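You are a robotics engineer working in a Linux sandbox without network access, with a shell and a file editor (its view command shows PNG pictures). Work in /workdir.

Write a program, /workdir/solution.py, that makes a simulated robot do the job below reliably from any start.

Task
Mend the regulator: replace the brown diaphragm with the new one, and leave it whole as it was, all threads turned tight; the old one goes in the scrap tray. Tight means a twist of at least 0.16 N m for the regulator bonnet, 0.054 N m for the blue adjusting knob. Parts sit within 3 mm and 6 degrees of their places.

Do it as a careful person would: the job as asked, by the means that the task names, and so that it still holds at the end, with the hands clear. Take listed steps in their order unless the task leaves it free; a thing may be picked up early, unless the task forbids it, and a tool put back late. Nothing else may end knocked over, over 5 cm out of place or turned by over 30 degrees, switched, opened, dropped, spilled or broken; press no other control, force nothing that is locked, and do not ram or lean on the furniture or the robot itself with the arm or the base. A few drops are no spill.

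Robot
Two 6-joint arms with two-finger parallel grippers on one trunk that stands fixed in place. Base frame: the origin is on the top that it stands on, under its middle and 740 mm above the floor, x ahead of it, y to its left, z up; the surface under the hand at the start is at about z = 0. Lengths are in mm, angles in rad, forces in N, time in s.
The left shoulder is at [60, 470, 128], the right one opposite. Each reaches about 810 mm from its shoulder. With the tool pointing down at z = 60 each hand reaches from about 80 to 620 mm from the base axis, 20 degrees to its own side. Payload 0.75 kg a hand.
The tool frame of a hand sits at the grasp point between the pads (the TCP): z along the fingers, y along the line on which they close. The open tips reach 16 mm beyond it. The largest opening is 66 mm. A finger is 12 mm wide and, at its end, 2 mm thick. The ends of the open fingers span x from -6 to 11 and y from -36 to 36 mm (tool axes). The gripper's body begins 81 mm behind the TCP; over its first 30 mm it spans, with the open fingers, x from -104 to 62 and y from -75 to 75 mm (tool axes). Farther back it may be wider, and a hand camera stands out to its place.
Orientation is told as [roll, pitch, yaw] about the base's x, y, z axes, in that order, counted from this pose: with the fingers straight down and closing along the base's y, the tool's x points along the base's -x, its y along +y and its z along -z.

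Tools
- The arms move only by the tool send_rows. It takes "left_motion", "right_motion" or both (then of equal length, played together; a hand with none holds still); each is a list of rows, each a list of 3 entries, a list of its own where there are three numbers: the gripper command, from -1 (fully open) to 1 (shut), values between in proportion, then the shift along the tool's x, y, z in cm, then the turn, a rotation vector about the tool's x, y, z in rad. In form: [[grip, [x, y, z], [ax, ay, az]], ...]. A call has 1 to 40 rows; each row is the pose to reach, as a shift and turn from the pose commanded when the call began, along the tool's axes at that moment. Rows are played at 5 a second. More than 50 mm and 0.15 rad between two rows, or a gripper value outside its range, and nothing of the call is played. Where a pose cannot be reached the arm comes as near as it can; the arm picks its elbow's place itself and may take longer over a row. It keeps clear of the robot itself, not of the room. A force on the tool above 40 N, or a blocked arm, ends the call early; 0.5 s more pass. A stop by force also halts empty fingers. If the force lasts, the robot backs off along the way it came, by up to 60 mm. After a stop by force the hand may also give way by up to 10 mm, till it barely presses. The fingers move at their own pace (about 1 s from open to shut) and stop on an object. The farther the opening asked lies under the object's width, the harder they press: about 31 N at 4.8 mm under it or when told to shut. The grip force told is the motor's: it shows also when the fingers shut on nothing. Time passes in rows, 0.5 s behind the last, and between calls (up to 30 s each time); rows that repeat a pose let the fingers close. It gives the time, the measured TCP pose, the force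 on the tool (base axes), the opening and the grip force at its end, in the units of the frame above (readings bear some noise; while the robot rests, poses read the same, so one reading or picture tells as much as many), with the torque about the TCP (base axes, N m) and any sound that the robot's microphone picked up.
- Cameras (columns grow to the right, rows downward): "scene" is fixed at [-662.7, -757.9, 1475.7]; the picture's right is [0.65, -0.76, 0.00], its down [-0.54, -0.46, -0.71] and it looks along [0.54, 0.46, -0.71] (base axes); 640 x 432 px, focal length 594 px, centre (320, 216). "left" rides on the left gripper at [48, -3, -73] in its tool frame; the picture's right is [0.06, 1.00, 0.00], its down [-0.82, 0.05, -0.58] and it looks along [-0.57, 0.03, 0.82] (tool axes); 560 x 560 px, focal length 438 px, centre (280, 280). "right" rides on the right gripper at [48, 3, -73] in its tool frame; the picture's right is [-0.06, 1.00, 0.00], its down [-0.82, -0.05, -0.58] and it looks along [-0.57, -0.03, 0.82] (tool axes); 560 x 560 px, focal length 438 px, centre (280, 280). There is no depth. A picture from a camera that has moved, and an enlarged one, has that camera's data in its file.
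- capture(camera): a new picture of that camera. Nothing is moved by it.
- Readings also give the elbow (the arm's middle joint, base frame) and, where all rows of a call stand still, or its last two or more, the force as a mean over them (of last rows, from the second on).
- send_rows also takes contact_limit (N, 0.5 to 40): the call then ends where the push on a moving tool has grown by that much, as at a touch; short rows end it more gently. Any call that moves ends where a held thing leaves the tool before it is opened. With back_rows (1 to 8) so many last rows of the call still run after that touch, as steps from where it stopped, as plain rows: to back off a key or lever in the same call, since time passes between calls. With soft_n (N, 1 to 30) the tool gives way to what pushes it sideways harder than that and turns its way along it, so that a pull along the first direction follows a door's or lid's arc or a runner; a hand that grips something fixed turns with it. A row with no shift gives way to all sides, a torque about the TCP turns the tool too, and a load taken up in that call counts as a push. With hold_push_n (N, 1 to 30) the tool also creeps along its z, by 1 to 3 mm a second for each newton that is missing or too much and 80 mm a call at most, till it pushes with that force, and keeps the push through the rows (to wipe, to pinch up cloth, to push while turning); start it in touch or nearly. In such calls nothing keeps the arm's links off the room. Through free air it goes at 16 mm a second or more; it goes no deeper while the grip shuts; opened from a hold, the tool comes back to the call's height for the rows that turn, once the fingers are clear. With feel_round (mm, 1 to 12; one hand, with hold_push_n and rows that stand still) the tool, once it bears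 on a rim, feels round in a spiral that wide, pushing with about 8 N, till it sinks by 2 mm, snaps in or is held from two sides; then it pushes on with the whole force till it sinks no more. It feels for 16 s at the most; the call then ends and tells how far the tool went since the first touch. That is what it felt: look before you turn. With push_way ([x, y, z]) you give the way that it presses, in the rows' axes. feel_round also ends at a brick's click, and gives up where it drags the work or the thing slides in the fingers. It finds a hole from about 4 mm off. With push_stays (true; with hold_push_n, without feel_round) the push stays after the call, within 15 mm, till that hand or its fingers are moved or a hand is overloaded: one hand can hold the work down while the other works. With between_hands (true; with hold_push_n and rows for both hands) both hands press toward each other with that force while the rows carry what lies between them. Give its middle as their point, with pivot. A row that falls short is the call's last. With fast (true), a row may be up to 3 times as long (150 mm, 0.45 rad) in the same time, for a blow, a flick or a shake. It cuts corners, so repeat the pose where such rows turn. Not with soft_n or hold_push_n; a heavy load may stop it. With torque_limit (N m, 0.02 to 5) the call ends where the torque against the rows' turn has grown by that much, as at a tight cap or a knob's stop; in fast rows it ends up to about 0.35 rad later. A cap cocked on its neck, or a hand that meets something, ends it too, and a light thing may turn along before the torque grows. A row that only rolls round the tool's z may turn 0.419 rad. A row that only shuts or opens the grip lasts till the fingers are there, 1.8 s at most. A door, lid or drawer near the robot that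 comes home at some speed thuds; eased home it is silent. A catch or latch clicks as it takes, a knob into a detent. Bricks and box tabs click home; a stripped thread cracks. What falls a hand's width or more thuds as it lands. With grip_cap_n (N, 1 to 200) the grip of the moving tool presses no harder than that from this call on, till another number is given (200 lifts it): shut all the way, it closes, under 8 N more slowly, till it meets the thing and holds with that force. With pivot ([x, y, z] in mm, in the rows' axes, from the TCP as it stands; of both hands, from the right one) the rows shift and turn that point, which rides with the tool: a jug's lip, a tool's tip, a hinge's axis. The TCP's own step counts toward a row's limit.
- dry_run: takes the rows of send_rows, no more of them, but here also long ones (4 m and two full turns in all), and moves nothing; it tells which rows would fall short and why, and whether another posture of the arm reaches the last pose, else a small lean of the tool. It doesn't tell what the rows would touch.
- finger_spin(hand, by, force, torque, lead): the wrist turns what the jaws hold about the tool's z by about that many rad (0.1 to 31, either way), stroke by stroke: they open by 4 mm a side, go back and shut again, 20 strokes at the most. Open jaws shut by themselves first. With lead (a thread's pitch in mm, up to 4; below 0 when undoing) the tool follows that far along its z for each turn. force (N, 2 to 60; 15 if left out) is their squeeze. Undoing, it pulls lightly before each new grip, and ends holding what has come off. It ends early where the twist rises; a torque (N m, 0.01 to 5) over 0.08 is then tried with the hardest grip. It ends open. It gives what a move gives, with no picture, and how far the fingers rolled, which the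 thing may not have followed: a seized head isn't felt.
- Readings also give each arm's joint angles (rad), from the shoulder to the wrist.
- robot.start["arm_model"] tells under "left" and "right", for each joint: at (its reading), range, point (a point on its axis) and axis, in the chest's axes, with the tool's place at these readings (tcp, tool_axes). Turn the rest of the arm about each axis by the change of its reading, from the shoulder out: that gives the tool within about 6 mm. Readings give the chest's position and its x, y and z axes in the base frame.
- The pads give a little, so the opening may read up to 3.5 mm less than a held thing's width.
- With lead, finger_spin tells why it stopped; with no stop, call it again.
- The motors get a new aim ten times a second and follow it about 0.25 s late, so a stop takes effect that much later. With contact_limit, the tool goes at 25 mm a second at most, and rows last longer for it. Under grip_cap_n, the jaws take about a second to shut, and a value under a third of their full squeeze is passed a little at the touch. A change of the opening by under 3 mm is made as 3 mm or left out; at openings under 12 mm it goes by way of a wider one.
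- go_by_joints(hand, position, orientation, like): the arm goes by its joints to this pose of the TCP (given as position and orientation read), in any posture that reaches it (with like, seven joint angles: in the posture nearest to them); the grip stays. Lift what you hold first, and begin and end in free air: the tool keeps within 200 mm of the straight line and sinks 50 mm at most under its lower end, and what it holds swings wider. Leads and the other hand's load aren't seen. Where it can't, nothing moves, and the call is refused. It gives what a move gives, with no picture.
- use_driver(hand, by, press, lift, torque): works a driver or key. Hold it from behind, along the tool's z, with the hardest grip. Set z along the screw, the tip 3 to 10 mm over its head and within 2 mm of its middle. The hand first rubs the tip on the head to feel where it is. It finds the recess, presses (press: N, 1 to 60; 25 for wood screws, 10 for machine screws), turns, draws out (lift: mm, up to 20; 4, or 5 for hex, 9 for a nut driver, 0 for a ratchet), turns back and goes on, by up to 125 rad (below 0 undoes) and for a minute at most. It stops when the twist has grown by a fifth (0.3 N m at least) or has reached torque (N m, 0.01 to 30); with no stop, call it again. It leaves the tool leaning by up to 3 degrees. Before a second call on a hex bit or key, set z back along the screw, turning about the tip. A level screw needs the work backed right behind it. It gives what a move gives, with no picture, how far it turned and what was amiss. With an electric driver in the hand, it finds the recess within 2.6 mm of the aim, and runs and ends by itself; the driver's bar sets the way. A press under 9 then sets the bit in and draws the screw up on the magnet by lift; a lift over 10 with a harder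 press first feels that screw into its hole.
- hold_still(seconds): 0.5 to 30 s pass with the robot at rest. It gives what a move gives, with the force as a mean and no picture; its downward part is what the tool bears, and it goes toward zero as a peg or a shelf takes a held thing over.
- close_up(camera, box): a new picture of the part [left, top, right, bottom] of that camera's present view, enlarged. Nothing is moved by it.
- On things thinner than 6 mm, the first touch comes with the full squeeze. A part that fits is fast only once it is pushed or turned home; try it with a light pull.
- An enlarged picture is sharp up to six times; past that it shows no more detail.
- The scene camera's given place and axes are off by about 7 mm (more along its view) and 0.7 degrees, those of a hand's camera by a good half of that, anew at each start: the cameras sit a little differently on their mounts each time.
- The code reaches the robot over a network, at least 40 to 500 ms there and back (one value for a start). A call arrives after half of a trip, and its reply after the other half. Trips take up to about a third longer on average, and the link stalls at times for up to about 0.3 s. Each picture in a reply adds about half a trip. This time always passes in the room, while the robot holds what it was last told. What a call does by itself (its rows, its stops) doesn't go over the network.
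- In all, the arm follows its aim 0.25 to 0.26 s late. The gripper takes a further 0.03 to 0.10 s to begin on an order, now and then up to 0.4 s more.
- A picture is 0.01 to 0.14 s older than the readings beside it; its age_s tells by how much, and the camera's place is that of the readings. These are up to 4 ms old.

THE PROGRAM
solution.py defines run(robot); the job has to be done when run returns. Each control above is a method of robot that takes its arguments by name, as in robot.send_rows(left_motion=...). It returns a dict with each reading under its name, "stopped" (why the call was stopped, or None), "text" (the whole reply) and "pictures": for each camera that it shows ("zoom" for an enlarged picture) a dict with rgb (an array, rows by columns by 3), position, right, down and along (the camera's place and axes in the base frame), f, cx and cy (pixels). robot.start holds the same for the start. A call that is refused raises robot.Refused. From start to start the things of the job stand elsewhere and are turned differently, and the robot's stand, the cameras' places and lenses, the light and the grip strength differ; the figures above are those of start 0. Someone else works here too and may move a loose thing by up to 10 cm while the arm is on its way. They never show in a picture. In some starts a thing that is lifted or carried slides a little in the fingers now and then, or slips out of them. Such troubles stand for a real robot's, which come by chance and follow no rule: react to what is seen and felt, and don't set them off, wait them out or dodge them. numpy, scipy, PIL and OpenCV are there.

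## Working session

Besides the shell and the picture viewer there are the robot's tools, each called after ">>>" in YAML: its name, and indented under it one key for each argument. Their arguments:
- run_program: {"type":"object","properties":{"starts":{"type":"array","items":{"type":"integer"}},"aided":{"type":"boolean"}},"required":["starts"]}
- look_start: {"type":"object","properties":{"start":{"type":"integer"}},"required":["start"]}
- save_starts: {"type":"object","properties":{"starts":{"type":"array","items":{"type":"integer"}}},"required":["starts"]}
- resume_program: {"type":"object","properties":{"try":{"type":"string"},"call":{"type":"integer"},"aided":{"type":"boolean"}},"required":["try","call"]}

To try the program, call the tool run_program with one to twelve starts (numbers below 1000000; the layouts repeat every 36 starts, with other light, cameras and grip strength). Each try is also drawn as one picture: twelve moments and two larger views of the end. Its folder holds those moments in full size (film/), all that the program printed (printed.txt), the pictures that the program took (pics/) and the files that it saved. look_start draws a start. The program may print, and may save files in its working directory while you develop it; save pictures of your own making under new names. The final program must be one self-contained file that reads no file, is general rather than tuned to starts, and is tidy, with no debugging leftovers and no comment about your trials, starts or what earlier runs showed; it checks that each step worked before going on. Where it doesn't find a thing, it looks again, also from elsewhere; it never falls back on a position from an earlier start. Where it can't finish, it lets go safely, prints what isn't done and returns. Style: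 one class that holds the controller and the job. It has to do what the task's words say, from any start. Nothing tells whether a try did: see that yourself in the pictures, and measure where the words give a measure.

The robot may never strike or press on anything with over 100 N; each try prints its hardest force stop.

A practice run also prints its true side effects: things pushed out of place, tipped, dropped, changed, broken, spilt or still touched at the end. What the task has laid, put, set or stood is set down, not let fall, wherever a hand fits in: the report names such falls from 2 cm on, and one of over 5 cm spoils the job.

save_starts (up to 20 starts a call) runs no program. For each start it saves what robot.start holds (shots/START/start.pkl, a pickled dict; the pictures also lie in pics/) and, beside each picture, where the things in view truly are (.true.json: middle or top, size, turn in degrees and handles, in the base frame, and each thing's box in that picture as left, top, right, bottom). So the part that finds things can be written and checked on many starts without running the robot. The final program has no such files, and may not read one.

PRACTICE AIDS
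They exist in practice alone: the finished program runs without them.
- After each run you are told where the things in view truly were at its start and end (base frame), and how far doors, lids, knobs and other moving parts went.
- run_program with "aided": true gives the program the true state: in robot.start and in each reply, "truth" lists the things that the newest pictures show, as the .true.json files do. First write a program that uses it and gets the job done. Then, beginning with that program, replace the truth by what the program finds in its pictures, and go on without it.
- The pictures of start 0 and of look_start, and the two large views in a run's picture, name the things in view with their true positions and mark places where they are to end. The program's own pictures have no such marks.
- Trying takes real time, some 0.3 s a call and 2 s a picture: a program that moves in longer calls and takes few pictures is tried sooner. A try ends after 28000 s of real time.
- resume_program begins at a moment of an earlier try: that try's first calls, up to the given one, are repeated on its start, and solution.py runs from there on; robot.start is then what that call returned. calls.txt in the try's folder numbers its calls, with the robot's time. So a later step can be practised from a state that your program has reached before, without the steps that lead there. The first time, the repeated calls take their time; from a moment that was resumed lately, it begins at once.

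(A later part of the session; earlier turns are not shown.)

```bash
cd /workdir; wc -l main.py; sed -n 1,420p main.py
```

```text
1530 main.py
"""Replace the diaphragm of a pressure regulator, working with the left hand.

Lengths are in mm and angles in rad. Poses are 4 x 4 matrices in the base frame; a part's
own frame has its origin in the middle of its foot and z along its axis.
"""
import itertools
from contextlib import suppress
from functools import partial
from types import SimpleNamespace as Record

import cv2
import numpy as np
from numpy.linalg import inv, norm
from scipy.ndimage import distance_transform_edt, map_coordinates, maximum_filter
from scipy.optimize import least_squares
from scipy.spatial.transform import Rotation

UP = np.array([0.0, 0.0, 1.0])
DOWN = np.diag([-1.0, 1.0, -1.0])
HANGING = np.diag([-1.0, 1.0, -1.0, 1.0])


# ---------------------------------------------------------------- geometry

def unit(vectors):
    return vectors / norm(vectors, axis=-1, keepdims=True)


def turn(vector):
    return cv2.Rodrigues(np.array(vector, float))[0]


def pose(position=(0, 0, 0), rotation=np.eye(3)):
    frame = np.eye(4)
    frame[:3, :3], frame[:3, 3] = rotation, position
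    return frame


def upright(position, yaw=0.0):
    return pose(position, turn(yaw * UP))


def leaning(position, yaw, lean, way):
    """An upright frame whose foot is then swung by an angle toward a bearing."""
    return pose(position, turn([lean * np.sin(way), -lean * np.cos(way), 0]) @ turn(yaw * UP))


def raised(frame, height):
    return pose(height * UP) @ frame


def apply(frame, points):
    return np.asarray(points, float) @ frame[:3, :3].T + frame[:3, 3]


def difference(goal, frame):
    """Shift and rotation vector that lead from a frame to a goal."""
    rotation = Rotation.from_matrix(goal[:3, :3] @ frame[:3, :3].T)
    return np.r_[goal[:3, 3] - frame[:3, 3], rotation.as_rotvec()]


def bearing(vector):
    return np.arctan2(vector[1], vector[0])


def tilt(frame):
    return np.arccos(np.clip(frame[2, 2], -1, 1))


def foot_height(part, lean):
    """How high the middle of a part's foot is when it rests on the table with this lean."""
    return max(radius * abs(np.sin(lean)) - z * np.cos(lean) for radius, z in part.rims)


def oddity(part, frame):
    """How unlikely a part is to lie so: fallen over, or at a lean at which it would not rest."""
    lean = tilt(frame)
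    return 0.02 * lean + 0.6 * min(abs(lean - rest) for rest in (0, *dict(part.rests)))


def apart(first, second):
    """Level distance between two poses."""
    return norm(first[:2, 3] - second[:2, 3])


def beside(points, cylinders):
    """Level distance from each point to each upright cylinder (x, y, radius, top)."""
    return norm(points[..., None, :2] - cylinders[:, :2], axis=-1) - cylinders[:, 2]


def clearance(points, cylinders):
    return np.maximum(beside(points, cylinders), points[:, 2:] - cylinders[:, 3]).min()


def read_pose(reply, side='left'):
    rotation = Rotation.from_euler('xyz', reply[side + '_orientation']).as_matrix()
    return pose(reply[side + '_position'], rotation @ DOWN)


def camera_pose(picture):
    axes = np.c_[picture['right'], picture['down'], picture['along']]
    return pose(picture['position'], Rotation.from_matrix(axes).as_matrix())


# ---------------------------------------------------------------- what things look like
# An outline lists points on a thing's edges as seen from an eye: each with its tangent, the
# colour plane that is high on its left ('any' where either side may be the brighter), and by
# how much the real edge may stray.

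CLOSE = 200  # from farther away, fine edges blur and are left out


def grain(colours, spread):
    """Cosine and sine of twice the bearing of the steps round each pixel; 0 where faint."""
    smooth = cv2.GaussianBlur(colours, (0, 0), 0.7)
    x, y = (cv2.Sobel(smooth, -1, *order) / 8 for order in ((1, 0), (0, 1)))
    xx, xy, yy = (cv2.GaussianBlur((first * second).sum(2), (0, 0), spread)
                  for first, second in ((x, x), (x, y), (y, y)))
    return np.dstack([xx - yy, 2 * xy]) / (xx + yy + 0.015 ** 2)[..., None]


def segment(start, end, count, plane, slack=0.0):
    points = np.linspace(start, end, count)
    tangents = np.tile(unit(points[-1] - points[0]), (count, 1))
    return points, tangents, [plane] * count, [slack] * count


def arc(radius, centre, middle, span, count, plane, sense=1, slack=0.0):
    angles = middle + span * (np.arange(count) * 2 + 1 - count) / count
    spokes = np.c_[np.cos(angles), np.sin(angles), np.zeros(count)]
    return centre + radius * spokes, sense * np.cross(UP, spokes), [plane] * count, [slack] * count


def flanks(eye, radius, low, high, count, plane, slack=0.0):
    half = np.arccos(radius / max(radius, norm(eye[:2])))
    lines = []
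    for side in (-1, 1):
        foot = turn((bearing(eye) + side * half) * UP) @ [radius, 0, 0]
        lines.append(segment(*(foot + low * UP, foot + high * UP)[::side], count, plane, slack))
    return lines


def join(edges):
    return [np.concatenate(column) for column in zip(*edges)]


def clear_of(edge, eye, discs, depth=1):
    """An edge less the points seen through level discs (x, y, z, radius), out to a depth."""
    rays, discs = edge[0] - eye, np.array(discs, float)
    along = (discs[:, 2] - eye[2]) / rays[:, 2:]
    miss = norm(eye[:2] + rays[:, None, :2] * along[..., None] - discs[:, :2], axis=2)
    covered = ((along > 0) & (along < depth) & (miss < discs[:, 3])).any(1)
    return [np.array(column)[~covered] for column in edge]


def hub_outline(eye, metal):
    """A diaphragm's plate and peg, which stay in sight when it lies in the regulator."""
    near, far = bearing(eye), bearing(-eye)
    plate = [arc(15.2, 2.2 * UP, near, 1.3, 24, metal),
             clear_of(arc(15.4, 3.7 * UP, far, 1.7, 36, metal), eye, [(0, 0, 17, 7.4)])]
    details = [arc(17.25, 2.55 * UP, near, 1.4, 24, 'dark'),
               arc(7, 15.35 * UP, near, 0.7, 10, 'dark', -1, slack=0.15),
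               arc(6.35, 18 * UP, near, np.pi, 20, 'any')]
    return join(plate + details if norm(eye) < CLOSE else plate)


def diaphragm_outline(eye, metal, rubber):
    return join([hub_outline(eye, metal),
                 arc(22, 0 * UP, bearing(eye), 1.55, 26, rubber, slack=0.25),
                 arc(22, 1.3 * UP, bearing(-eye), 1.55, 30, rubber)])


def spring_outline(eye):
    edges = flanks(eye, 12.86, 6, 27, 10, 'green', 0.25)
    for height, end in ((2.5, 1), (30, -1)):
        over = np.copysign(1, eye[2] - height)
        middle = bearing(end * over * eye)
        wire, *rest = arc(11.3, height * UP, middle, 1.4, 26, 'green', over, 0.25)
        edges.append((wire + 1.6 * unit(np.cross(rest[0], eye - wire)), *rest))
    return join(edges)


def button_outline(eye):
    """The rims and flanks of a turned profile (radius, height), less what it hides itself."""
    profile = np.array([(7, 0.1), (8, 1.1), (8, 6.1), (13.25, 6.1), (13.25, 10.1), (7.5, 10.1),
                        (7.5, 20.1)])
    edges = [arc(radius, z * UP, 0, np.pi, int(3.5 * radius), 'any') for radius, z in profile]
    for (radius, low), (_, high) in zip(profile[1::2], profile[2::2]):
        edges += flanks(eye, radius, low + 1.5, high - 1, int((high - low) / 2), 'any')
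    edges = join(edges)
    rays = edges[0][:, None] + unit(eye - edges[0])[:, None] * np.arange(1, 28)[:, None]
    solid = np.interp(rays[..., 2], profile[:, 1], profile[:, 0], 0, 0)
    hidden = (norm(rays[..., :2], axis=2) < solid - 0.05).any(1)
    return [column[~hidden] for column in edges]


def knob_outline(eye):
    near, far = bearing(eye), bearing(-eye)
    return join([arc(17.9, 100.1 * UP, far, 1.3, 40, 'blue'),
                 arc(17.9, 100.1 * UP, near, 1.5, 24, 'any'),
                 arc(19.6, 82 * UP, near, 1.1, 10, 'blue', slack=1.2),
                 *flanks(eye, 20.3, 84, 95, 5, 'blue', 0.8)])


def bonnet_outline(eye):
    rims = [arc(19.45, 61.45 * UP, bearing(eye), 1.2, 24, 'any'),
            arc(16.92, 64.45 * UP, bearing(eye), 1.2, 24, 'any'),
            arc(29.47, 2.4 * UP, bearing(eye), 1.1, 22, 'any')]
    return join([knob_outline(eye), clear_of(join(rims), eye, [(0, 0, 82, 20)])])


def gauge_outline(eye, centre=np.zeros(3)):
    return join([arc(22.1, centre, 0, np.pi, 36, 'white')])


def turned(outline, rotation, eye):
    """The outline of a thing that is turned about the middle of its foot."""
    points, tangents, *rest = outline(eye @ rotation)
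    return points @ rotation.T, tangents @ rotation.T, *rest


def regulator_outline(eye):
    """The gauges' faces, the base plate and its lugs, less what the body hides."""
    edges = [gauge_outline(eye, centre) for centre in GAUGES]
    for side, (start, end, count, top, bevel) in itertools.product((-1, 1), PLATE):
        start, end = side * np.array([[*start, 0.0], [*end, 0.0]])
        out = np.cross(unit(end - start), UP)
        beyond = (eye - start) @ out
        wall = np.interp(beyond / eye[2], [0.1, 0.2], [0.4 * top, 0.7])
        shift = bevel * (unit(out * eye[2] - beyond * UP) - out)
        shift += UP * (wall + bevel if beyond > 0 else top - bevel)
        edges.append(segment(start + shift, end + shift, count, 'dark'))
    return clear_of(join(edges), eye, BODY)


def finger_corners(gap, side):
    return FINGER * [1, side, 1] + [0, side * gap / 2, 0]


def finger_outline(eye, gap):
    edges = []
    for side, (first, count) in itertools.product((-1, 1), ((0, 20), (2, 10), (3, 24))):
        start, end = finger_corners(gap, side)[first:first + 2] - TIPS
        ends = (0.9 * start + 0.1 * end, 0.1 * start + 0.9 * end)
        edges.append(segment(*ends[::side], count, 'dark'))
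    return join(edges)


# The regulator: gauge faces, plate edges (from, to, points, height, bevel), and its bulk as
# level discs (x, y, z, radius).
GAUGES = np.array([[62.07, -52.05, 51.5], [62.07, 52.05, 51.5]])
PLATE = [((40, -41), (40, 41), 24, 11.7, 1.5), ((36, 45), (16, 45), 8, 11.7, 1.5),
         ((-16, 45), (-36, 45), 8, 11.7, 1.5), ((12, 50), (12, 64), 6, 3.2, 0),
         ((-12, 64), (-12, 50), 6, 3.2, 0), ((9, 66.9), (-9, 66.9), 7, 3.2, 0)]
BODY = np.array(
    [(0, 0, z, 31 if z < 80 else 22.5) for z in range(15, 153, 8)]
    + [(0, y, z, 15 if -80 < y < -60 else 9) for y in range(-96, 52, 7) for z in (33, 40, 47)]
    + [(*gauge[:2] * share, 40, 7) for gauge in GAUGES for share in np.arange(0.35, 0.75, 0.06)]
    + [(*gauge[:2], z, 26) for gauge in GAUGES for z in (32, 40, 48)], float)

# What the arm must keep clear of, as upright cylinders (x, y, radius, top): the opened
# regulator in its own frame, the leaflet leaning back from its foot, and the camera mast.
BULK = [(0, 0, 32, 62), (0, 0, 56, 12), (0, 45, 12, 50), (0, -45, 12, 50), (0, -66, 16, 55),
        (0, -78, 17, 55), (0, -97, 10, 50), *((*gauge[:2], 26, 53) for gauge in GAUGES)]
LEAFLET = [(x, y, 20, min(270, 1.9 * (x + 20)))
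           for x in range(20, 171, 30) for y in range(-200, 201, 25)]
MAST = [(0, 0, 48, 45), (0, 0, 28, 900)]

# The loose parts.
#   pinch, width: where the pads take hold, and the jaws' gap there
#   sink: how far the part may slide down in the fingers
#   seat, proud: height of its foot in the regulator, and how much higher it may seem to sit
#   gates, play: heights at which it could catch going in, and how well it has to be centred
#   drop: the height at which it is let go
#   core: what shows of its outline in the regulator
#   colour: a ring on it (radius, height), and the plane and range of that ring's colour
#   rims, rests: the rims (radius, height) it can rest on, and the leans at which it can lie
#     fallen over, each with the bearings, from the outward one, in which to look for it
RIM, ALL_ROUND = 62, np.linspace(-np.pi, np.pi, 40, endpoint=False)
DIAPHRAGM = dict(radius=22, height=18, pinch=13, width=14, opening=34, squeeze=200, sink=3,
                 seat=57, proud=1.5, gates=[RIM], play=0.5, drop=59.5, rims=[(22, 0)], rests=[])
NEW = Record(name='new diaphragm', **DIAPHRAGM, colour=(19, 1, 'brown', -0.5, 0.14),
             outline=partial(diaphragm_outline, metal='brass', rubber='black'),
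             core=partial(hub_outline, metal='brass'))
OLD = Record(name='brown diaphragm', **DIAPHRAGM, colour=(19, 1, 'brown', 0.14, np.inf),
             outline=partial(diaphragm_outline, metal='pale', rubber='brown'),
             core=partial(hub_outline, metal='pale'))
SPRING = Record(name='spring', radius=13, height=32, pinch=17, width=26, opening=46, squeeze=18,
                sink=8, seat=61, proud=2.5, gates=[75, RIM], play=0.7, drop=61,
                outline=spring_outline, core=spring_outline, colour=(11, 16, 'pale', 0.6, np.inf),
                rims=[(13, 0)], rests=[(np.pi / 2, np.linspace(-1.47, 1.47, 16))])
BUTTON = Record(name='spring button', radius=13, height=20, pinch=18, width=15, opening=36,
                squeeze=200, sink=3, seat=87, proud=1.5, gates=[93], play=0.7, drop=87.5,
                outline=button_outline, core=button_outline, colour=(10, 10, 'yellow', -0.15, 0.07),
                rims=[(7, 0), (13.25, 10), (7.5, 20)],
                rests=[(0.75, ALL_ROUND), (2.09, ALL_ROUND), (np.pi, [0])])
FALLEN_BUTTON = Record(**{**vars(BUTTON), 'pinch': 8, 'width': 26, 'opening': 48})
BONNET = Record(name='bonnet', radius=30, height=100, pinch=43, width=39, opening=60, squeeze=200,
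                sink=38, seat=56, proud=2.5, gates=[110, 76, RIM], play=0.6, drop=56,
                outline=bonnet_outline, core=bonnet_outline, colour=(12, 100, 'blue', 0.1, np.inf),
                rims=[(30, 0)], rests=[])
TRAY = Record(name='scrap tray', radius=70, height=30, floor=4)

# The threads, and the height of the bonnet's foot when it is tight. pinch is a height over the
# table; brake is the twist that ends a stroke, twist the reading to turn up to, and least the
# mean of two readings that proves the thread tight for all the wrist's friction.
PITCH, CLOSED = 1.5, 52
KNOB_THREAD = Record(name='knob', pinch=137, turns=2, brake=0.06, twist=0.25, least=0.14)
BONNET_THREAD = Record(name='bonnet', pinch=97, turns=3.4, brake=0.12, twist=0.31, least=0.23)

# The hand, in the tool frame: a finger's corners, the tips, the middle of the pads, points on
# the outside of a shut finger and on the camera and body, and the camera's free line of sight.
FINGER = np.array([[13.5, 11.4, -10], [8.4, -0.4, 16], [6, 0, 16], [-2.1, -0.1, 16],
                   [-22.4, 5.6, -40]])
TIPS = np.array([0.0, 0.0, 16.0])
PADS = np.array([0.0, 0.0, 10.0])
FINGER_HULL = np.array([(-4, 2, 16), (9, 2, 16), (-12, 12, -10), (14, 12, -10), (-22, 22, -35),
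                        (20, 22, -35), (-35, 0, -58), (-35, 30, -58), (25, 30, -58)])
HULL = np.array([(x, y, -58) for x in (45, 75) for y in (-23, 0, 23)]
                + [(x, y, -81) for x in (-104, -60, -20, 20, 62) for y in (-75, -35, 0, 35, 75)])
GAZE = unit(np.array([-0.37, 0.0, 0.93]))

# The arm: its moving joints, how far friction holds each behind its command, how far a step
# scatters, the room kept to the ends of the ranges, and what is added to that for a grasp.
JOINTS = [0, 1, 3, 4, 5, 6]
FRICTION = np.array([2.2, 11, 9, 3.8, 5, 2.5]) / 1000
SCATTER = np.array([1.4, 1.8, 1.8, 2.0, 2.4, 2.0]) / 1000
MARGIN = np.array([0.01, 0.1, 0.3, 0.1, 0.06, 0.1])
SPARE = np.array([0.02, 0.05, 0.12, 0.05, 0.03, 0.1])
DROOP = (-6e-5, 2e-5)  # what each mm of reach adds to the shoulder's sag and to its friction
WAIST_RANGE = (-1.1, 1.328)  # farther round, the arm meets its own stand
WRIST, REACH, NEAREST, LIMB_RADIUS = -200 * UP, 606, 200, 50
LEANS = np.arange(0, 0.8, 0.07)
UPRIGHT = 0.09  # the most that a part may lean in the fingers when it is fitted
FALLEN = 0.45  # a part that leans more is taken with the hand leaning the same way

# How far (mm) edges are sought in the successive rounds of fitting a part.
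CLOSING_IN = [4, 2.5, 1.5, 0.8, 0.6]

# Survey stations (x, y, yaw) that between them show all the table the left hand can reach.
SAFE_HEIGHT = 300
STATIONS = [(210, 400, -1.57), (160, 280, -1.57), (200, 90, -1.57), (280, 0, -1.57),
            (170, 260, -2.7), (190, 270, 0), (190, 60, 0), (300, 170, 0), (230, 380, 0.8),
            (200, 600, 0.8)]
MAP_CORNER, MAP_CELL, MAP_SIZE = np.array([-150.0, -350.0, 0.0]), 2.0, (400, 560)


class RegulatorRepair:
    """Drives the left arm by sight and carries out the repair."""

    def __init__(self, robot):
        start = robot.start
        self.robot = robot
        self.model = start['arm_model']['left']
        self.chest = pose(start['chest position'], np.transpose(start['chest axes']))
        self.shoulder = apply(self.chest, self.model['point'][1])
        self.limits = np.array([WAIST_RANGE, *np.array(self.model['range'])[JOINTS[1:]]]).T
        self.offsets = np.zeros(6)
        self.sag, self.drag = np.array([0, -0.009, -0.007, 0, 0, 0]), FRICTION
        self.aim = read_pose(start)
        self.grip = -1.0
        self.mount = self.read_mount = inv(self.aim) @ camera_pose(start['pictures']['left'])
        self.gain = np.ones(3, np.float32)
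        self.table = np.zeros(MAP_SIZE[::-1])
        self.clutter = self.table < 0
        self.view = self.regulator = self.leaflet = self.closed_height = self.open_height = None
        self.places, self.blocked, self.bumps = {}, [], 0
        self.held = self.in_hand = self.grasped = None
        self.note(start)

    # ------------------------------------------------------------ kinematics

    def chain(self, joints):
        """The tool's pose at these joint angles, and its Jacobian."""
        frame, axes, points = self.chest, [], []
        for angle, index in zip(joints, JOINTS):
            axis, point = unit(np.array(self.model['axis'][index])), self.model['point'][index]
            axes.append(frame[:3, :3] @ axis)
            points.append(apply(frame, point))
            rotation = turn(axis * (angle - self.model['at'][index]))
            frame = frame @ pose(point - rotation @ point, rotation)
        u, _, v = np.linalg.svd(np.transpose(self.model['tool_axes']))
        tool = frame @ pose(self.model['tcp'], u @ v)
        return tool, np.c_[np.cross(axes, tool[:3, 3] - points), axes].T

    def solve(self, goal, joints):
        """The joint angles, near these, that put the tool at the goal."""
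        for _ in range(40):
            tool, jacobian = self.chain(joints)
            step = np.linalg.lstsq(jacobian, difference(goal, tool), rcond=None)[0]
            joints = joints + step / max(1.0, abs(step).max() / 0.3)
            if abs(step).max() < 1e-5:
                break
        return joints

    def posture(self, goal, margin=MARGIN):
        """True joint angles for a goal, or None where it is not comfortably in reach."""
        wrist = apply(goal, WRIST) - self.shoulder
        low, high = self.limits + self.offsets + [margin, -margin]
        waist = -bearing(wrist)
        if norm(wrist) > REACH or waist > high[0] + 0.02:
            return None
        roll = (waist + bearing(-goal[:3, 0]) + np.pi) % (2 * np.pi) - np.pi
        joints = self.solve(goal, np.array([waist, 0.0, 1.5, 0.0, 1.5, roll]))
        inside = (joints > low).all() and (joints < high).all()
        return joints if inside and norm(difference(goal, self.chain(joints)[0])) < 0.1 else None

    @property
    def tool(self):
        return self.chain(self.joints + self.offsets)[0]

    @property
    def skew(self):
        """How far the held part leans in the fingers."""
        return tilt(HANGING @ self.in_hand)

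    def attitudes(self, point, yaw):
        """Tool poses at a point: straight down, then leaning more and more, outward or inward."""
        ways = bearing(point - self.shoulder) - np.array([0, 0.8, 1.6])
        return (leaning(point, yaw, lean, way) @ HANGING for lean in LEANS for way in ways)
```

```bash
cd /workdir; sed -n 420,960p main.py
```

```text
        return (leaning(point, yaw, lean, way) @ HANGING for lean in LEANS for way in ways)

    def stance(self, point, yaw):
        """The most upright pose in which the tool reaches a point, or None."""
        tools = self.attitudes(np.array(point, float), yaw)
        return next((tool for tool in tools if self.posture(tool) is not None), None)

    def admits(self, commands):
        """Whether the robot finds the way through these joint angles free of its own body."""
        verdict = self.robot.dry_run(left_motion=self.rows(self.steps(commands)))
        return 'fall short' not in verdict['text']

    def route(self, goal, shares):
        """Points on the way to a goal: a straight line, bowed out where it nears the shoulder."""
        start, end = self.tool[:3, 3], goal[:3, 3]
        spokes = (np.linspace(start, end, 30) - self.shoulder) * [1, 1, 0]
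        radii = norm(spokes, axis=1)
        lack = max(0.0, min(NEAREST, radii[0], radii[-1]) - radii.min())
        bow = lack * unit(unit(spokes[0]) + unit(spokes[-1]))
        return start + np.outer(shares, end - start) + np.outer(4 * shares * (1 - shares), bow)

    # ------------------------------------------------------------ motion

    def note(self, reply):
        self.reply = reply
        self.joints = self.solve(read_pose(reply), np.take(reply['left_joint angles'], JOINTS))

    def anchor(self):
        """Command the very pose that the arm reads, so that its commanded pose is known."""
        position, orientation, joints = (
            self.reply['left_' + name] for name in ('position', 'orientation', 'joint angles'))
        self.aim = read_pose(self.reply)
        with suppress(self.robot.Refused):
            self.note(self.robot.go_by_joints(hand='left', position=position,
                                              orientation=orientation, like=joints))

    def steps(self, commands):
        """The shifts and turns that lead from the commanded pose to these joint angles."""
        steps = np.array([difference(inv(self.aim) @ self.chain(command)[0], np.eye(4))
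                          for command in commands])
        for before, rotation in zip(steps[:, 3:], steps[1:, 3:]):
            if norm(rotation - before) > np.pi:
                rotation *= 1 - 2 * np.pi / norm(rotation)
        return steps

    def rows(self, steps):
        return [[self.grip, (step[:3] / 10).tolist(), step[3:].tolist()] for step in steps]

    def play(self, steps, **options):
        """Send steps to the arm; True if all were played."""
        try:
            self.note(self.robot.send_rows(left_motion=self.rows(steps), **options))
        except self.robot.Refused:
            self.anchor()
            return False
        text = self.reply['text']
        if not self.reply['stopped'] and 'as far as' not in text:
            self.aim = self.aim @ pose(steps[-1][:3], turn(steps[-1][3:]))
            return True
        self.bumps += 'passed its limit' in text
        if 'now the measured one' in text:
            self.aim = read_pose(self.reply)
        else:
            self.anchor()
        return False

    def follow(self, path, moving, learning):
        """Lead the joints along a path, each command ahead by the lag that its joint will have."""
        way = np.sign(np.diff(path, axis=0, prepend=[self.joints])) * moving
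        wrists = np.array([apply(self.chain(joints)[0], WRIST) for joints in path])
        load = np.outer(norm((wrists - self.shoulder)[:, :2], axis=1) - 300, np.eye(6)[1])
        lead = self.sag + DROOP[0] * load + way * (self.drag + DROOP[1] * load)
        commands = np.clip(path + lead, *self.limits)
        for batch in np.array_split(commands, len(commands) // 24 + 1):
            if len(batch) > 8 and not self.admits(batch) or not self.play(self.steps(batch)):
                return False
        short = learning * np.clip(path[-1] - self.joints, -0.007, 0.007)
        self.sag = np.clip(self.sag + 0.7 * short, -0.018, 0.018)
        self.drag = np.clip(self.drag + 0.3 * short * way[-1], 0.4 * FRICTION, 1.8 * FRICTION)
        return True

    def move(self, goal, pace=25.0):
        """Take the tool along the route to a goal, easing in and out."""
        start = self.joints + self.offsets
        end = None if goal is None else self.posture(goal)
        if end is None:
            return False
        change = end - start
        swing = abs(change[[0, 3, 5]]).sum() + abs(change[1] + change[2] + change[4])
        count = int(1.6 * max(norm((goal - self.tool)[:3, 3]) / pace, swing / 0.1)) + 2
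        shares = (1 - np.cos(np.linspace(0, np.pi, count + 1)[1:])) / 2
        path = [self.solve(pose(position, self.chain(joints)[0][:3, :3]), joints) - self.offsets
                for position, joints in zip(self.route(goal, shares),
                                            start + np.outer(shares, change))]
        return self.follow(np.array(path), np.ptp([self.joints, *path], axis=0) > 0.001, 0.6)

    def nudge(self, joints, moving, learning=0.0, pace=0.012):
        count = int(abs(joints - self.joints).max() / pace) + 1
        return self.follow(np.linspace(self.joints, joints, count + 1)[1:], moving, learning)

    def relax(self):
        """Command the arm to where it stands, so that it no longer presses."""
        self.nudge(self.joints, False)

    def settle(self, goal, across, along, point=PADS, tries=10):
        """Bring a point of the tool to where the goal has it, within these tolerances.

        Every joint that moves adds some scatter, so each step uses as few as will do.
        """
        def worst(error):
            return max(norm(error[:2]), abs(error[2]), norm(error[3:5]), abs(error[5]))

        weights = 1 / np.array([across, across, along, 0.03, 0.03, 0.08])
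        stuck, distances = np.zeros(6), [0.0]
        for remaining in range(tries, -1, -1):
            tool, jacobian = self.chain(self.joints + self.offsets)
            jacobian[:3] += np.cross(jacobian[3:].T, tool[:3, :3] @ point).T
            jacobian *= weights[:, None]
            error = difference(goal @ pose(point), tool @ pose(point)) * weights
            if worst(error) < 1:
                return True
            distances.append(norm(error[:3] / weights[:3]))
            borne = self.reply['left_wrist_force'][2] > 15
            if borne or not remaining or distances[-1] > 25 or min(distances[-3:]) > 3:
                return False
            options = []
            for chosen in list(itertools.product((False, True), repeat=6))[1:]:
                chosen, change = np.array(chosen), np.zeros(6)
                change[chosen] = np.linalg.lstsq(jacobian[:, chosen], error, rcond=None)[0]
                left = jacobian @ change - error
                scatter = (jacobian ** 2).sum(0) @ (SCATTER ** 2 * chosen + (0.05 * change) ** 2)
                if worst(left) < 0.85:
                    options.append((2 * left @ left + scatter + 0.05 * chosen.sum(), change))
            change, before = min(options, key=lambda option: option[0])[1], self.joints
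            boost = np.where(stuck * change > 0, 0.6 * stuck * SCATTER, 0)
            if not self.nudge(before + change + boost, change != 0, 0.3):
                return False
            idle = (self.joints - before) * np.sign(change) < 0.4 * abs(change)
            stuck = idle * (np.sign(change) + stuck * (stuck * change > 0))

    def swing(self, rise, joints, point):
        """The turn of the shoulder alone that lifts a point of the tool by this much."""
        tool, jacobian = self.chain(joints)
        lever = jacobian[:3, 1] + np.cross(jacobian[3:, 1], tool[:3, :3] @ point)
        return np.eye(6)[1] * rise / lever[2]

    def creep(self, height, point):
        """Lower a point of the tool by the shoulder alone; False if something bears it up."""
        start, stalls = self.joints, 0
        for _ in range(10):
            before = apply(self.tool, point)[2]
            if before < height + 0.4:
                return True
            depth = min(3.0, before - height + 0.3)
            change = self.swing(-depth - 1.5 * stalls, self.joints + self.offsets, point)
            target = np.where(change, self.joints + change, start)
            moved = self.nudge(target, change != 0, pace=0.005)
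            stalls = stalls + 1 if before - apply(self.tool, point)[2] < 0.25 * depth else 0
            if not moved or stalls > 2:
                break
        return False

    def roll(self, angle, pace=0.4, advance=0.0, **options):
        """Roll the tool about its axis, clockwise from above, and advance along it."""
        shares = np.linspace(0, 1, int(np.ceil(abs(angle) / pace)) + 1)[1:]
        return self.play(np.outer(shares, [0, 0, advance, 0, 0, angle]), **options)

    def open(self, width):
        self.grip = max(-1.0, 1 - width / 33)
        self.held = self.in_hand = None
        self.play(np.zeros((1, 6)))

    def shut(self, squeeze):
        self.grip = 1.0
        self.play(np.zeros((2, 6)), grip_cap_n=squeeze)

    def gripping(self, width):
        return abs(self.reply['left_finger_gap'] - width) < 4

    def clear_right_hand(self):
        """Send the right hand to its own side if it stands over the left hand's table."""
        for _ in range(3):
            tool = read_pose(self.reply, 'right')
            if tool[1, 3] < -350:
                return
            aside = [min(tool[0, 3], 280), -self.shoulder[1], max(tool[2, 3], SAFE_HEIGHT - 20)]
            path = apply(inv(tool), np.linspace(tool[:3, 3], aside, 25)[1:])
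            rows = [[-1, (point / 10).tolist(), [0, 0, 0]] for point in path]
            self.note(self.robot.send_rows(right_motion=rows))

    # ------------------------------------------------------------ keeping clear

    def obstacles(self, ignore=()):
        """The known things on the table as upright cylinders (x, y, radius, top)."""
        found = [(*apply(self.regulator, [x, y, 0])[:2], *size) for x, y, *size in BULK]
        if self.leaflet is not None:
            found += [(*apply(self.leaflet, [x, y, 0])[:2], *size) for x, y, *size in LEAFLET]
        names = set(self.places) - {part.name for part in (*ignore, self.held) if part}
        for part in (NEW, OLD, SPRING, BUTTON, BONNET, TRAY):
            if part.name in names:
                x, y, z = self.places[part.name][:3, 3]
                found.append((x, y, part.radius, z + part.height))
        return np.array(found)

    @staticmethod
    def hull(gap):
        """Points on the outside of the hand, in the tool frame."""
        finger = FINGER_HULL + [0, gap / 2, 0]
        return np.r_[HULL, finger, finger * [1, -1, 1]]

    def limbs(self, tool):
        """Points along the middle of the forearm and the wrist."""
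        wrist = apply(tool, WRIST)
        span = wrist - self.shoulder
        bend = np.sqrt(max(0, REACH ** 2 - span @ span)) * unit(np.cross(np.cross(span, UP), span))
        elbow = self.shoulder + (span + bend) / 2
        return np.r_[np.linspace(elbow, wrist, 8), apply(tool, [0.65 * WRIST])]

    def crowding(self, tool, gap, things):
        """A cost for the hand coming here: near known things or the robot, or over clutter."""
        points = apply(tool, np.r_[self.hull(gap), self.hull(gap) - 30 * UP])
        body = points[:len(HULL)]
        room = min(clearance(points, np.r_[things, MAST, [(*self.shoulder[:2], 90, 400)]]),
                   clearance(self.limbs(tool), things) - LIMB_RADIUS, body[:, 2].min() - 10)
        over = self.mapped(self.clutter, body) * np.where(body[:, 2] < 60, 3, 0.5)
        return max(0, 4.5 - room / 5) ** 3 + over.sum()

    def travel(self, goal):
        """Go up, across and down to a goal, no higher than it takes to clear what is between."""
        end = self.posture(goal)
        if end is None:
            return False
        here, hull = self.tool, self.hull(self.reply['left_finger_gap'])
        if self.held:
            foot = arc(self.held.radius, -self.held.sink * UP, 0, np.pi, 8, None)[0]
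            hull = np.r_[hull, apply(self.in_hand, foot)]
        things = self.obstacles()
        height = 0.0
        for position, joints in zip(self.route(goal, np.linspace(0, 1, 30)),
                                    np.linspace(self.joints + self.offsets, end, 30)):
            points = apply(pose(position * [1, 1, 0], self.chain(joints)[0][:3, :3]), hull)
            floor = np.where(beside(points, things) < 20, things[:, 3], 15).max(1)
            height = max(height, (floor + 10 + 30 * self.bumps - points[:, 2]).max())
        pace = 18.0 if self.held else 28.0
        for corner in (here, goal):
            if corner[2, 3] < height - 3:
                over = raised(corner, height - corner[2, 3])
                if self.posture(over) is None:
                    over = self.stance(over[:3, 3], bearing(-corner[:3, 0]))
                if not self.move(over, pace):
                    return False
        return self.move(goal, 14.0 if goal[2, 3] < height - 3 else pace)

    # ------------------------------------------------------------ pictures

    def look(self):
        picture = self.robot.capture(camera='left')['pictures']['left']
        joints = self.solve(camera_pose(picture) @ inv(self.read_mount), self.joints)
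        centre = np.array([picture['cx'], picture['cy']]) - 0.5
        self.view = self.develop(dict(rgb=picture['rgb'], focal=picture['f'], centre=centre,
                                      joints=joints, gap=self.reply['left_finger_gap']))
        return self.view

    def develop(self, shot):
        """The view in a shot: its camera pose and colour planes, blank where the fingers are."""
        view = Record(**shot, shot=shot)
        view.tool = self.chain(view.joints + self.offsets)[0]
        view.camera = view.tool @ self.mount
        image = view.rgb.astype(np.float32) / self.gain
        red, green, blue = np.moveaxis(image, 2, 0) / (cv2.blur(image.mean(2), (41, 41)) + 30)
        warmth, rust = red - blue, 3 * red - 4.65 * green + 1.65 * blue
        view.planes = dict(
            any=0.7 * np.dstack([red, green, blue]), white=blue, dark=-0.6 * (red + green),
            black=-0.6 * (red + green) - 1.5 * warmth, blue=-warmth, green=2 * green - red - blue,
            brown=rust, pale=-rust, brass=2 * np.minimum(warmth, 0.3) + 0.3 * red,
            yellow=(green - blue) / (red + green + blue + 0.1))
        fingers = np.zeros(red.shape, np.uint8)
        for side in (-1, 1):
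            edge = self.project(view, apply(view.tool, finger_corners(view.gap, side)))
            edge[[0, 4]] = edge[[1, 3]] + 3000 * unit(edge[[0, 4]] - edge[[1, 3]])
            cv2.fillPoly(fingers, [np.int32(edge)], 1)
        view.free = 1 - cv2.dilate(fingers, np.ones((9, 9), np.uint8))
        scale = view.focal / view.camera[2, 3]
        view.grain = grain(view.planes['any'], 0.45 * scale) * view.free[..., None]
        return view

    @staticmethod
    def project(view, points):
        local = apply(inv(view.camera), points)
        return local[..., :2] / local[..., 2:] * view.focal + view.centre

    @staticmethod
    def flatten(view, image, corner, cell, size):
        """An image resampled on a level grid that begins at a corner; zero outside the picture."""
        lens = np.c_[view.focal * np.eye(3, 2), [*view.centre, 1]]
        grid = np.array([[cell, 0, corner[0]], [0, cell, corner[1]], [0, 0, corner[2]], [0, 0, 1]])
        return cv2.warpPerspective(image, lens @ inv(view.camera)[:3] @ grid, size,
                                   flags=cv2.INTER_LINEAR | cv2.WARP_INVERSE_MAP)

    def scan(self, view, outline, centre, half):
        """How well (0 to 1) an outline matches at best on the level of a centre, and where.

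        Edges of known colour are judged by their step; where there are none, the edges'
        directions have to do.
        """
        eye = view.camera[:3, 3] - centre
        edges = outline(eye)
        signed = edges[2] != 'any'
        points, tangents, planes, _ = (column[signed | ~signed.any()][::2] for column in edges)
        corner, cell = centre - [half, half, 0], np.clip(norm(eye) / 300, 0.5, 1.5)
        flat = partial(self.flatten, view, cell=cell, size=(int(2 * half / cell) + 1,) * 2)
        score = 0
        for point, tangent, plane in zip(points, tangents, planes):
            if plane == 'any':
                x, y = unit(np.subtract(*self.project(view, centre + [point, point + tangent])))
                score += flat(view.grain, corner + point) @ np.float32([y * y - x * x, -2 * x * y])
            else:
                inward = 2.2 * unit(np.cross(eye - point, tangent))
                inner, outer = (flat(view.planes[plane], corner + point + side * inward)
                                for side in (1, -1))
                score += np.clip((inner - outer) / 0.2, -0.5, 1) * flat(view.free, corner + point)
        row, column = np.unravel_index(score.argmax(), score.shape)
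        return score.max() / len(points), corner + cell * np.array([column, row, 0])

    def candidates(self, view, outline, centre, reach):
        """Scores and likely places of an outline within reach of a centre, the best first."""
        tiles = np.arange(-round(reach / 100 - 0.01), round(reach / 100 - 0.01) + 1) * 100.0
        found = []
        for x, y in itertools.product(tiles, tiles):
            local = apply(inv(view.camera), centre + [x, y, 0])
            if norm(local[:2]) < local[2] + 60 and local[2] > 60:
                found.append(self.scan(view, outline, centre + [x, y, 0], min(reach, 50)))
        return sorted((hit for hit in found if hit[0] > 0.3), key=lambda hit: -hit[0])

    def edges(self, view, frame, outline, reach):
        """Seek each edge point across its edge: whether found, where, and the edge's normal."""
        points, tangents, planes, _ = outline
        pixels = self.project(view, apply(frame, points))
        along = unit(self.project(view, apply(frame, points + 0.1 * tangents)) - pixels)
        normals = np.c_[-along[:, 1], along[:, 0]]
        offsets = np.arange(-reach - 1, reach + 1.01, 0.5)
        slopes = np.zeros((len(points), len(offsets) - 4))
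        for plane in set(planes):
            own = planes == plane
            across = pixels[own, None] + normals[own, None] * offsets[:, None]
            lines = (np.float32(across + slide * along[own, None]) for slide in (-1, 0, 1))
            profile = sum(cv2.remap(view.planes[plane], line, None, cv2.INTER_LINEAR,
                                    borderMode=cv2.BORDER_REPLICATE) for line in lines) / 3
            steps = profile[:, :-4] - profile[:, 4:]
            slopes[own] = norm(steps, axis=2) if plane == 'any' else steps
        best = np.clip(slopes.argmax(1), 1, slopes.shape[1] - 2)
        before, peak, after = (slopes[np.arange(len(best)), best + step] for step in (-1, 0, 1))
        fraction = np.clip((before - after) / (2 * (before - 2 * peak + after) - 1e-9), -1, 1)
        found = (peak > 0.06) & (peak >= before) & (peak >= after)
        return found, pixels + normals * (offsets[best + 2] + fraction / 2)[:, None], normals

    def fit(self, view, shape, guess, spread, reaches, pivot=np.eye(4), masked=True):
        """Refine a pose until the outline lies on the picture's edges.

        spread tells how far the guess may be off, along and about its own axes through the
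        pivot. The result holds the pose and the number and share of points that met an edge.
        """
        frame, prior = guess, 1 / np.square(spread)
        for reach in reaches:
            eye = apply(inv(frame), view.camera[:3, 3])
            outline, scale = shape(eye), view.focal / norm(eye)
            pixels = self.project(view, apply(frame, outline[0]))
            seen = ((pixels > 3) & (pixels < np.array(view.free.shape[::-1]) - 4)).all(1)
            if masked:
                seen[seen] = view.free[tuple(pixels[seen].astype(int).T[::-1])]
            if seen.sum() < 15:
                return Record(pose=guess, hits=0, share=0.0)
            outline = [column[seen] for column in outline]
            points, slack = outline[0], outline[3] * scale
            found, targets, normals = self.edges(
                view, frame, outline, max(2, round(reach * scale + slack.max())))
            for _ in range(4):
                relative = inv(view.camera) @ frame
                local = apply(relative, points)
                misses = ((self.project(view, apply(frame, points)) - targets) * normals).sum(1)
                slopes = np.c_[normals, -(normals * local[:, :2]).sum(1) / local[:, 2]]
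                slopes = slopes * view.focal / local[:, 2:] @ relative[:3, :3]
                jacobian = np.c_[slopes, np.cross(points - pivot[:3, 3], slopes)]
                weights = found / (max(0.4, reach * scale / 6) ** 2 + slack ** 2 + misses ** 2) / 4
                strayed = difference(inv(guess @ pivot) @ frame @ pivot, np.eye(4))
                step = -np.linalg.solve(jacobian.T @ (jacobian * weights[:, None]) + np.diag(prior),
                                        jacobian.T @ (weights * misses) + prior * strayed)
                frame = frame @ pivot @ pose(step[:3], turn(step[3:])) @ inv(pivot)
        good = found & (abs(misses) < max(1.0, 0.4 * scale) + 1.5 * slack)
        return Record(pose=frame, hits=good.sum(), share=good.mean())

    def chart(self, view):
        """Add this view's votes to the table's map: above 0 is bare, below 0 is cluttered."""
        shade = cv2.GaussianBlur(view.planes['dark'], (0, 0), 1.2)
        slope = np.hypot(cv2.Sobel(shade, -1, 1, 0), cv2.Sobel(shade, -1, 0, 1)) / 8
        busy = (slope > 0.035) | (abs(view.planes['blue']) > 0.25) | (view.planes['green'] > 0.2)
        marks = np.where(cv2.dilate(np.uint8(busy), np.ones((5, 5), np.uint8)), -1, 1)
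        marks = np.float32(marks * cv2.erode(view.free, np.ones((15, 15), np.uint8)))
        flat = self.flatten(view, marks, MAP_CORNER, MAP_CELL, MAP_SIZE)
        local = apply(inv(view.camera), self.cells())
        update = (abs(flat) > 0.9) & (local[..., 2] > 0.8 * norm(local, axis=2) - 20)
        update &= norm(local, axis=2) < 1.5 * view.camera[2, 3]
        self.table[update] += np.where(flat[update] > 0, 1, -1.6)
        self.clutter = maximum_filter(self.table < 0, 15)

    @staticmethod
    def cells():
        columns, rows = np.meshgrid(*map(np.arange, MAP_SIZE))
        return MAP_CORNER + MAP_CELL * np.stack([columns, rows, 0 * rows], 2)

    @staticmethod
    def mapped(chart, points):
        """A map's values at these points."""
        cells = (points[..., :2] - MAP_CORNER[:2]) / MAP_CELL
        return map_coordinates(chart, np.moveaxis(cells, -1, 0)[::-1], order=0)

    def find_leaflet(self):
        """The leaflet's foot, if any: a long straight edge of clutter behind the regulator."""
        grid = np.moveaxis(np.mgrid[50:400:2.0, -500:501:10.0, 0:1], 0, -1)[:, :, 0]
        longest = 18
        for yaw in np.arange(-0.7, 0.7, 0.015):
            points = apply(self.regulator @ upright([0, 0, 0], yaw), grid)
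            marks = np.sign(self.mapped(self.table, points))
            edge = 1.0 * ((marks[:-4] > 0) & (marks[4:] < 0)) - (marks[4:] > 0)
            length = cv2.filter2D(edge, -1, np.ones((1, 43)), borderType=cv2.BORDER_CONSTANT)
            if length.max() > longest:
                longest = length.max()
                foot = points[4:].reshape(-1, 3)[length.argmax()]
                self.leaflet = upright(foot, bearing(self.regulator[:3, 0]) + yaw)

    def vantage(self, target, distance, yaw):
        """A tool pose from which the camera sees a target, clear of the fingers."""
        for tool in self.attitudes(target, yaw):
            tool[:3, 3] -= tool[:3, :3] @ (self.mount[:3, 3] + distance * GAZE)
            tool[2, 3] = max(tool[2, 3], 0.7 * distance)
            if self.posture(tool) is not None:
                return tool
        return None

    def survey(self, near=None):
        """Views from the survey stations, beginning with those closest to a place."""
        stations = STATIONS if near is None else sorted(STATIONS, key=lambda station: norm(
            apply(upright([*station[:2], 0], station[2]), [90, 0, 0])[:2] - near[:2, 3]))
        for x, y, yaw in stations:
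            self.ascend(SAFE_HEIGHT - 40)
            if self.move(self.stance([x, y, SAFE_HEIGHT], yaw)):
                yield self.look()

    def ascend(self, height):
        tool = self.tool
        if tool[2, 3] < height:
            self.move(self.stance([*tool[:2, 3], height], bearing(-tool[:3, 0])))

    @staticmethod
    def underfoot(view, height=0.0):
        """The point at this height that the camera's gaze falls on."""
        gaze = view.tool[:3, :3] @ GAZE
        return view.camera[:3, 3] + gaze * (height - view.camera[2, 3]) / gaze[2]

    # ------------------------------------------------------------ the regulator

    def spot_regulator(self, view):
        """The regulator's pose in a view, known by its gauges, knob and plate, or None."""
        guesses = [] if self.regulator is None else [self.regulator]
        centre, reach = self.underfoot(view, GAUGES[0, 2]), 120 if guesses else 220
        faces = [place for _, place in self.candidates(view, gauge_outline, centre, reach)[:5]]
        knobs = [place for _, place in self.candidates(view, knob_outline, centre, reach)[:2]]
        for knob, face, gauge in itertools.product(knobs, faces, GAUGES):
            if abs(norm(face - knob) - norm(gauge[:2])) < 14:
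                guesses.append(upright(face, bearing(face - knob) - bearing(gauge)) @ pose(-gauge))
        for first, second in itertools.permutations(faces, 2):
            if abs(norm(second - first) - norm(GAUGES[1] - GAUGES[0])) < 10:
                between = upright((first + second) / 2, bearing(second - first) - np.pi / 2)
                guesses.append(between @ pose(-GAUGES.mean(0)))
        fits = [self.fit(view, regulator_outline, guess, [15, 15, 15, 0.06, 0.06, 0.06],
                         [7, 5, 3, 2, 1]) for guess in guesses]
        fits = [fit for fit in fits if fit.share > 0.72 and fit.hits > 60]
        return max(fits, key=lambda fit: fit.hits).pose if fits else None

    def find_regulator(self):
        for view in itertools.chain(self.survey(), self.survey()):
            middle = np.median(view.rgb[:180].reshape(-1, 3), axis=0)
            self.gain = np.float32(middle / middle.mean())
            found = self.spot_regulator(self.develop(view.shot))
            if found is not None:
                self.regulator = upright([*found[:2, 3], 0], bearing(found[:3, 0]))
                return
        raise RuntimeError('the regulator was not found')

    def calibrate(self):
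        """Learn the joints' offsets and the camera's mount from views round the regulator."""
        shots, sights = [], []
        rolls = (0.6, 1.5, 2.3, 1.1, 0.0, -0.8, -1.6, -2.4, -1.9, -1.1, -0.4, 0.4)
        leans = itertools.cycle(((0, 0), (0.2, 0), (0, 0.2), (-0.2, 0), (0, -0.2)))
        for roll, lean in zip(rolls * 2, leans):
            target = apply(self.regulator, [25, 0, 40])
            rotation = turn([*lean, 0]) @ turn((roll + bearing(target - self.shoulder)) * UP) @ DOWN
            tool = pose(target - rotation @ (self.mount[:3, 3] + 290 * GAZE), rotation)
            if not self.move(raised(tool, max(0.0, 220 - tool[2, 3]))):
                continue
            view = self.look()
            shots.append(view.shot)
            found = self.spot_regulator(view)
            if found is not None:
                sights.append((view.joints, inv(view.camera) @ found))
                self.adjust(sights, None)
            if len(sights) == len(rolls):
                break
        if len(sights) < 6:
            raise RuntimeError('the regulator could not be seen well enough')
        self.adjust(sights, self.find_fingertips(shots))
        for shot in shots:
            self.chart(self.develop(shot))

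    def find_fingertips(self, shots):
        """The point between the fingertips in the camera's frame, from the shots' mean picture."""
        view = self.develop({**shots[0], 'rgb': np.mean([shot['rgb'] for shot in shots], 0)})
        fit = self.fit(view, partial(finger_outline, gap=view.gap), view.tool @ pose(TIPS),
                       [5, 5, 5, 0.005, 0.005, 0.005], [9, 6, 3, 1.5, 0.7, 0.4], masked=False)
        return apply(inv(view.camera), fit.pose[:3, 3]) if fit.share > 0.7 else None

    def adjust(self, sights, fingertips):
        """Fit offsets, mount and the regulator's place to all sightings."""
        def unpack(x):
            mount = pose(self.read_mount[:3, 3] + x[6:9], turn(x[9:12]) @ self.read_mount[:3, :3])
            return x[:6], mount, upright(x[12:15], x[15])

        def misses(x):
            offsets, mount, regulator = unpack(x)
            terms = [difference(self.chain(joints + offsets)[0] @ mount @ seen, regulator)
                     / [0.5, 0.5, 0.5, 0.003, 0.003, 0.003] for joints, seen in sights]
            if fingertips is not None:
                terms.append((apply(mount, fingertips) - TIPS) / 0.3)
            expected = np.repeat([0.012, 0.05, 4, 0.006], 3)
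            return np.r_[np.concatenate(terms), x[:12] / expected, x[14]]

        best = np.r_[self.offsets, difference(self.mount, self.read_mount),
                     self.regulator[:3, 3], bearing(self.regulator[:3, 0])]
        scale = np.r_[np.repeat([0.01, 0.01, 1, 0.01, 1], 3), 0.01]
        for loss in ('soft_l1', 'cauchy'):
            best = least_squares(misses, best, x_scale=scale, loss=loss, f_scale=2, max_nfev=20).x
```

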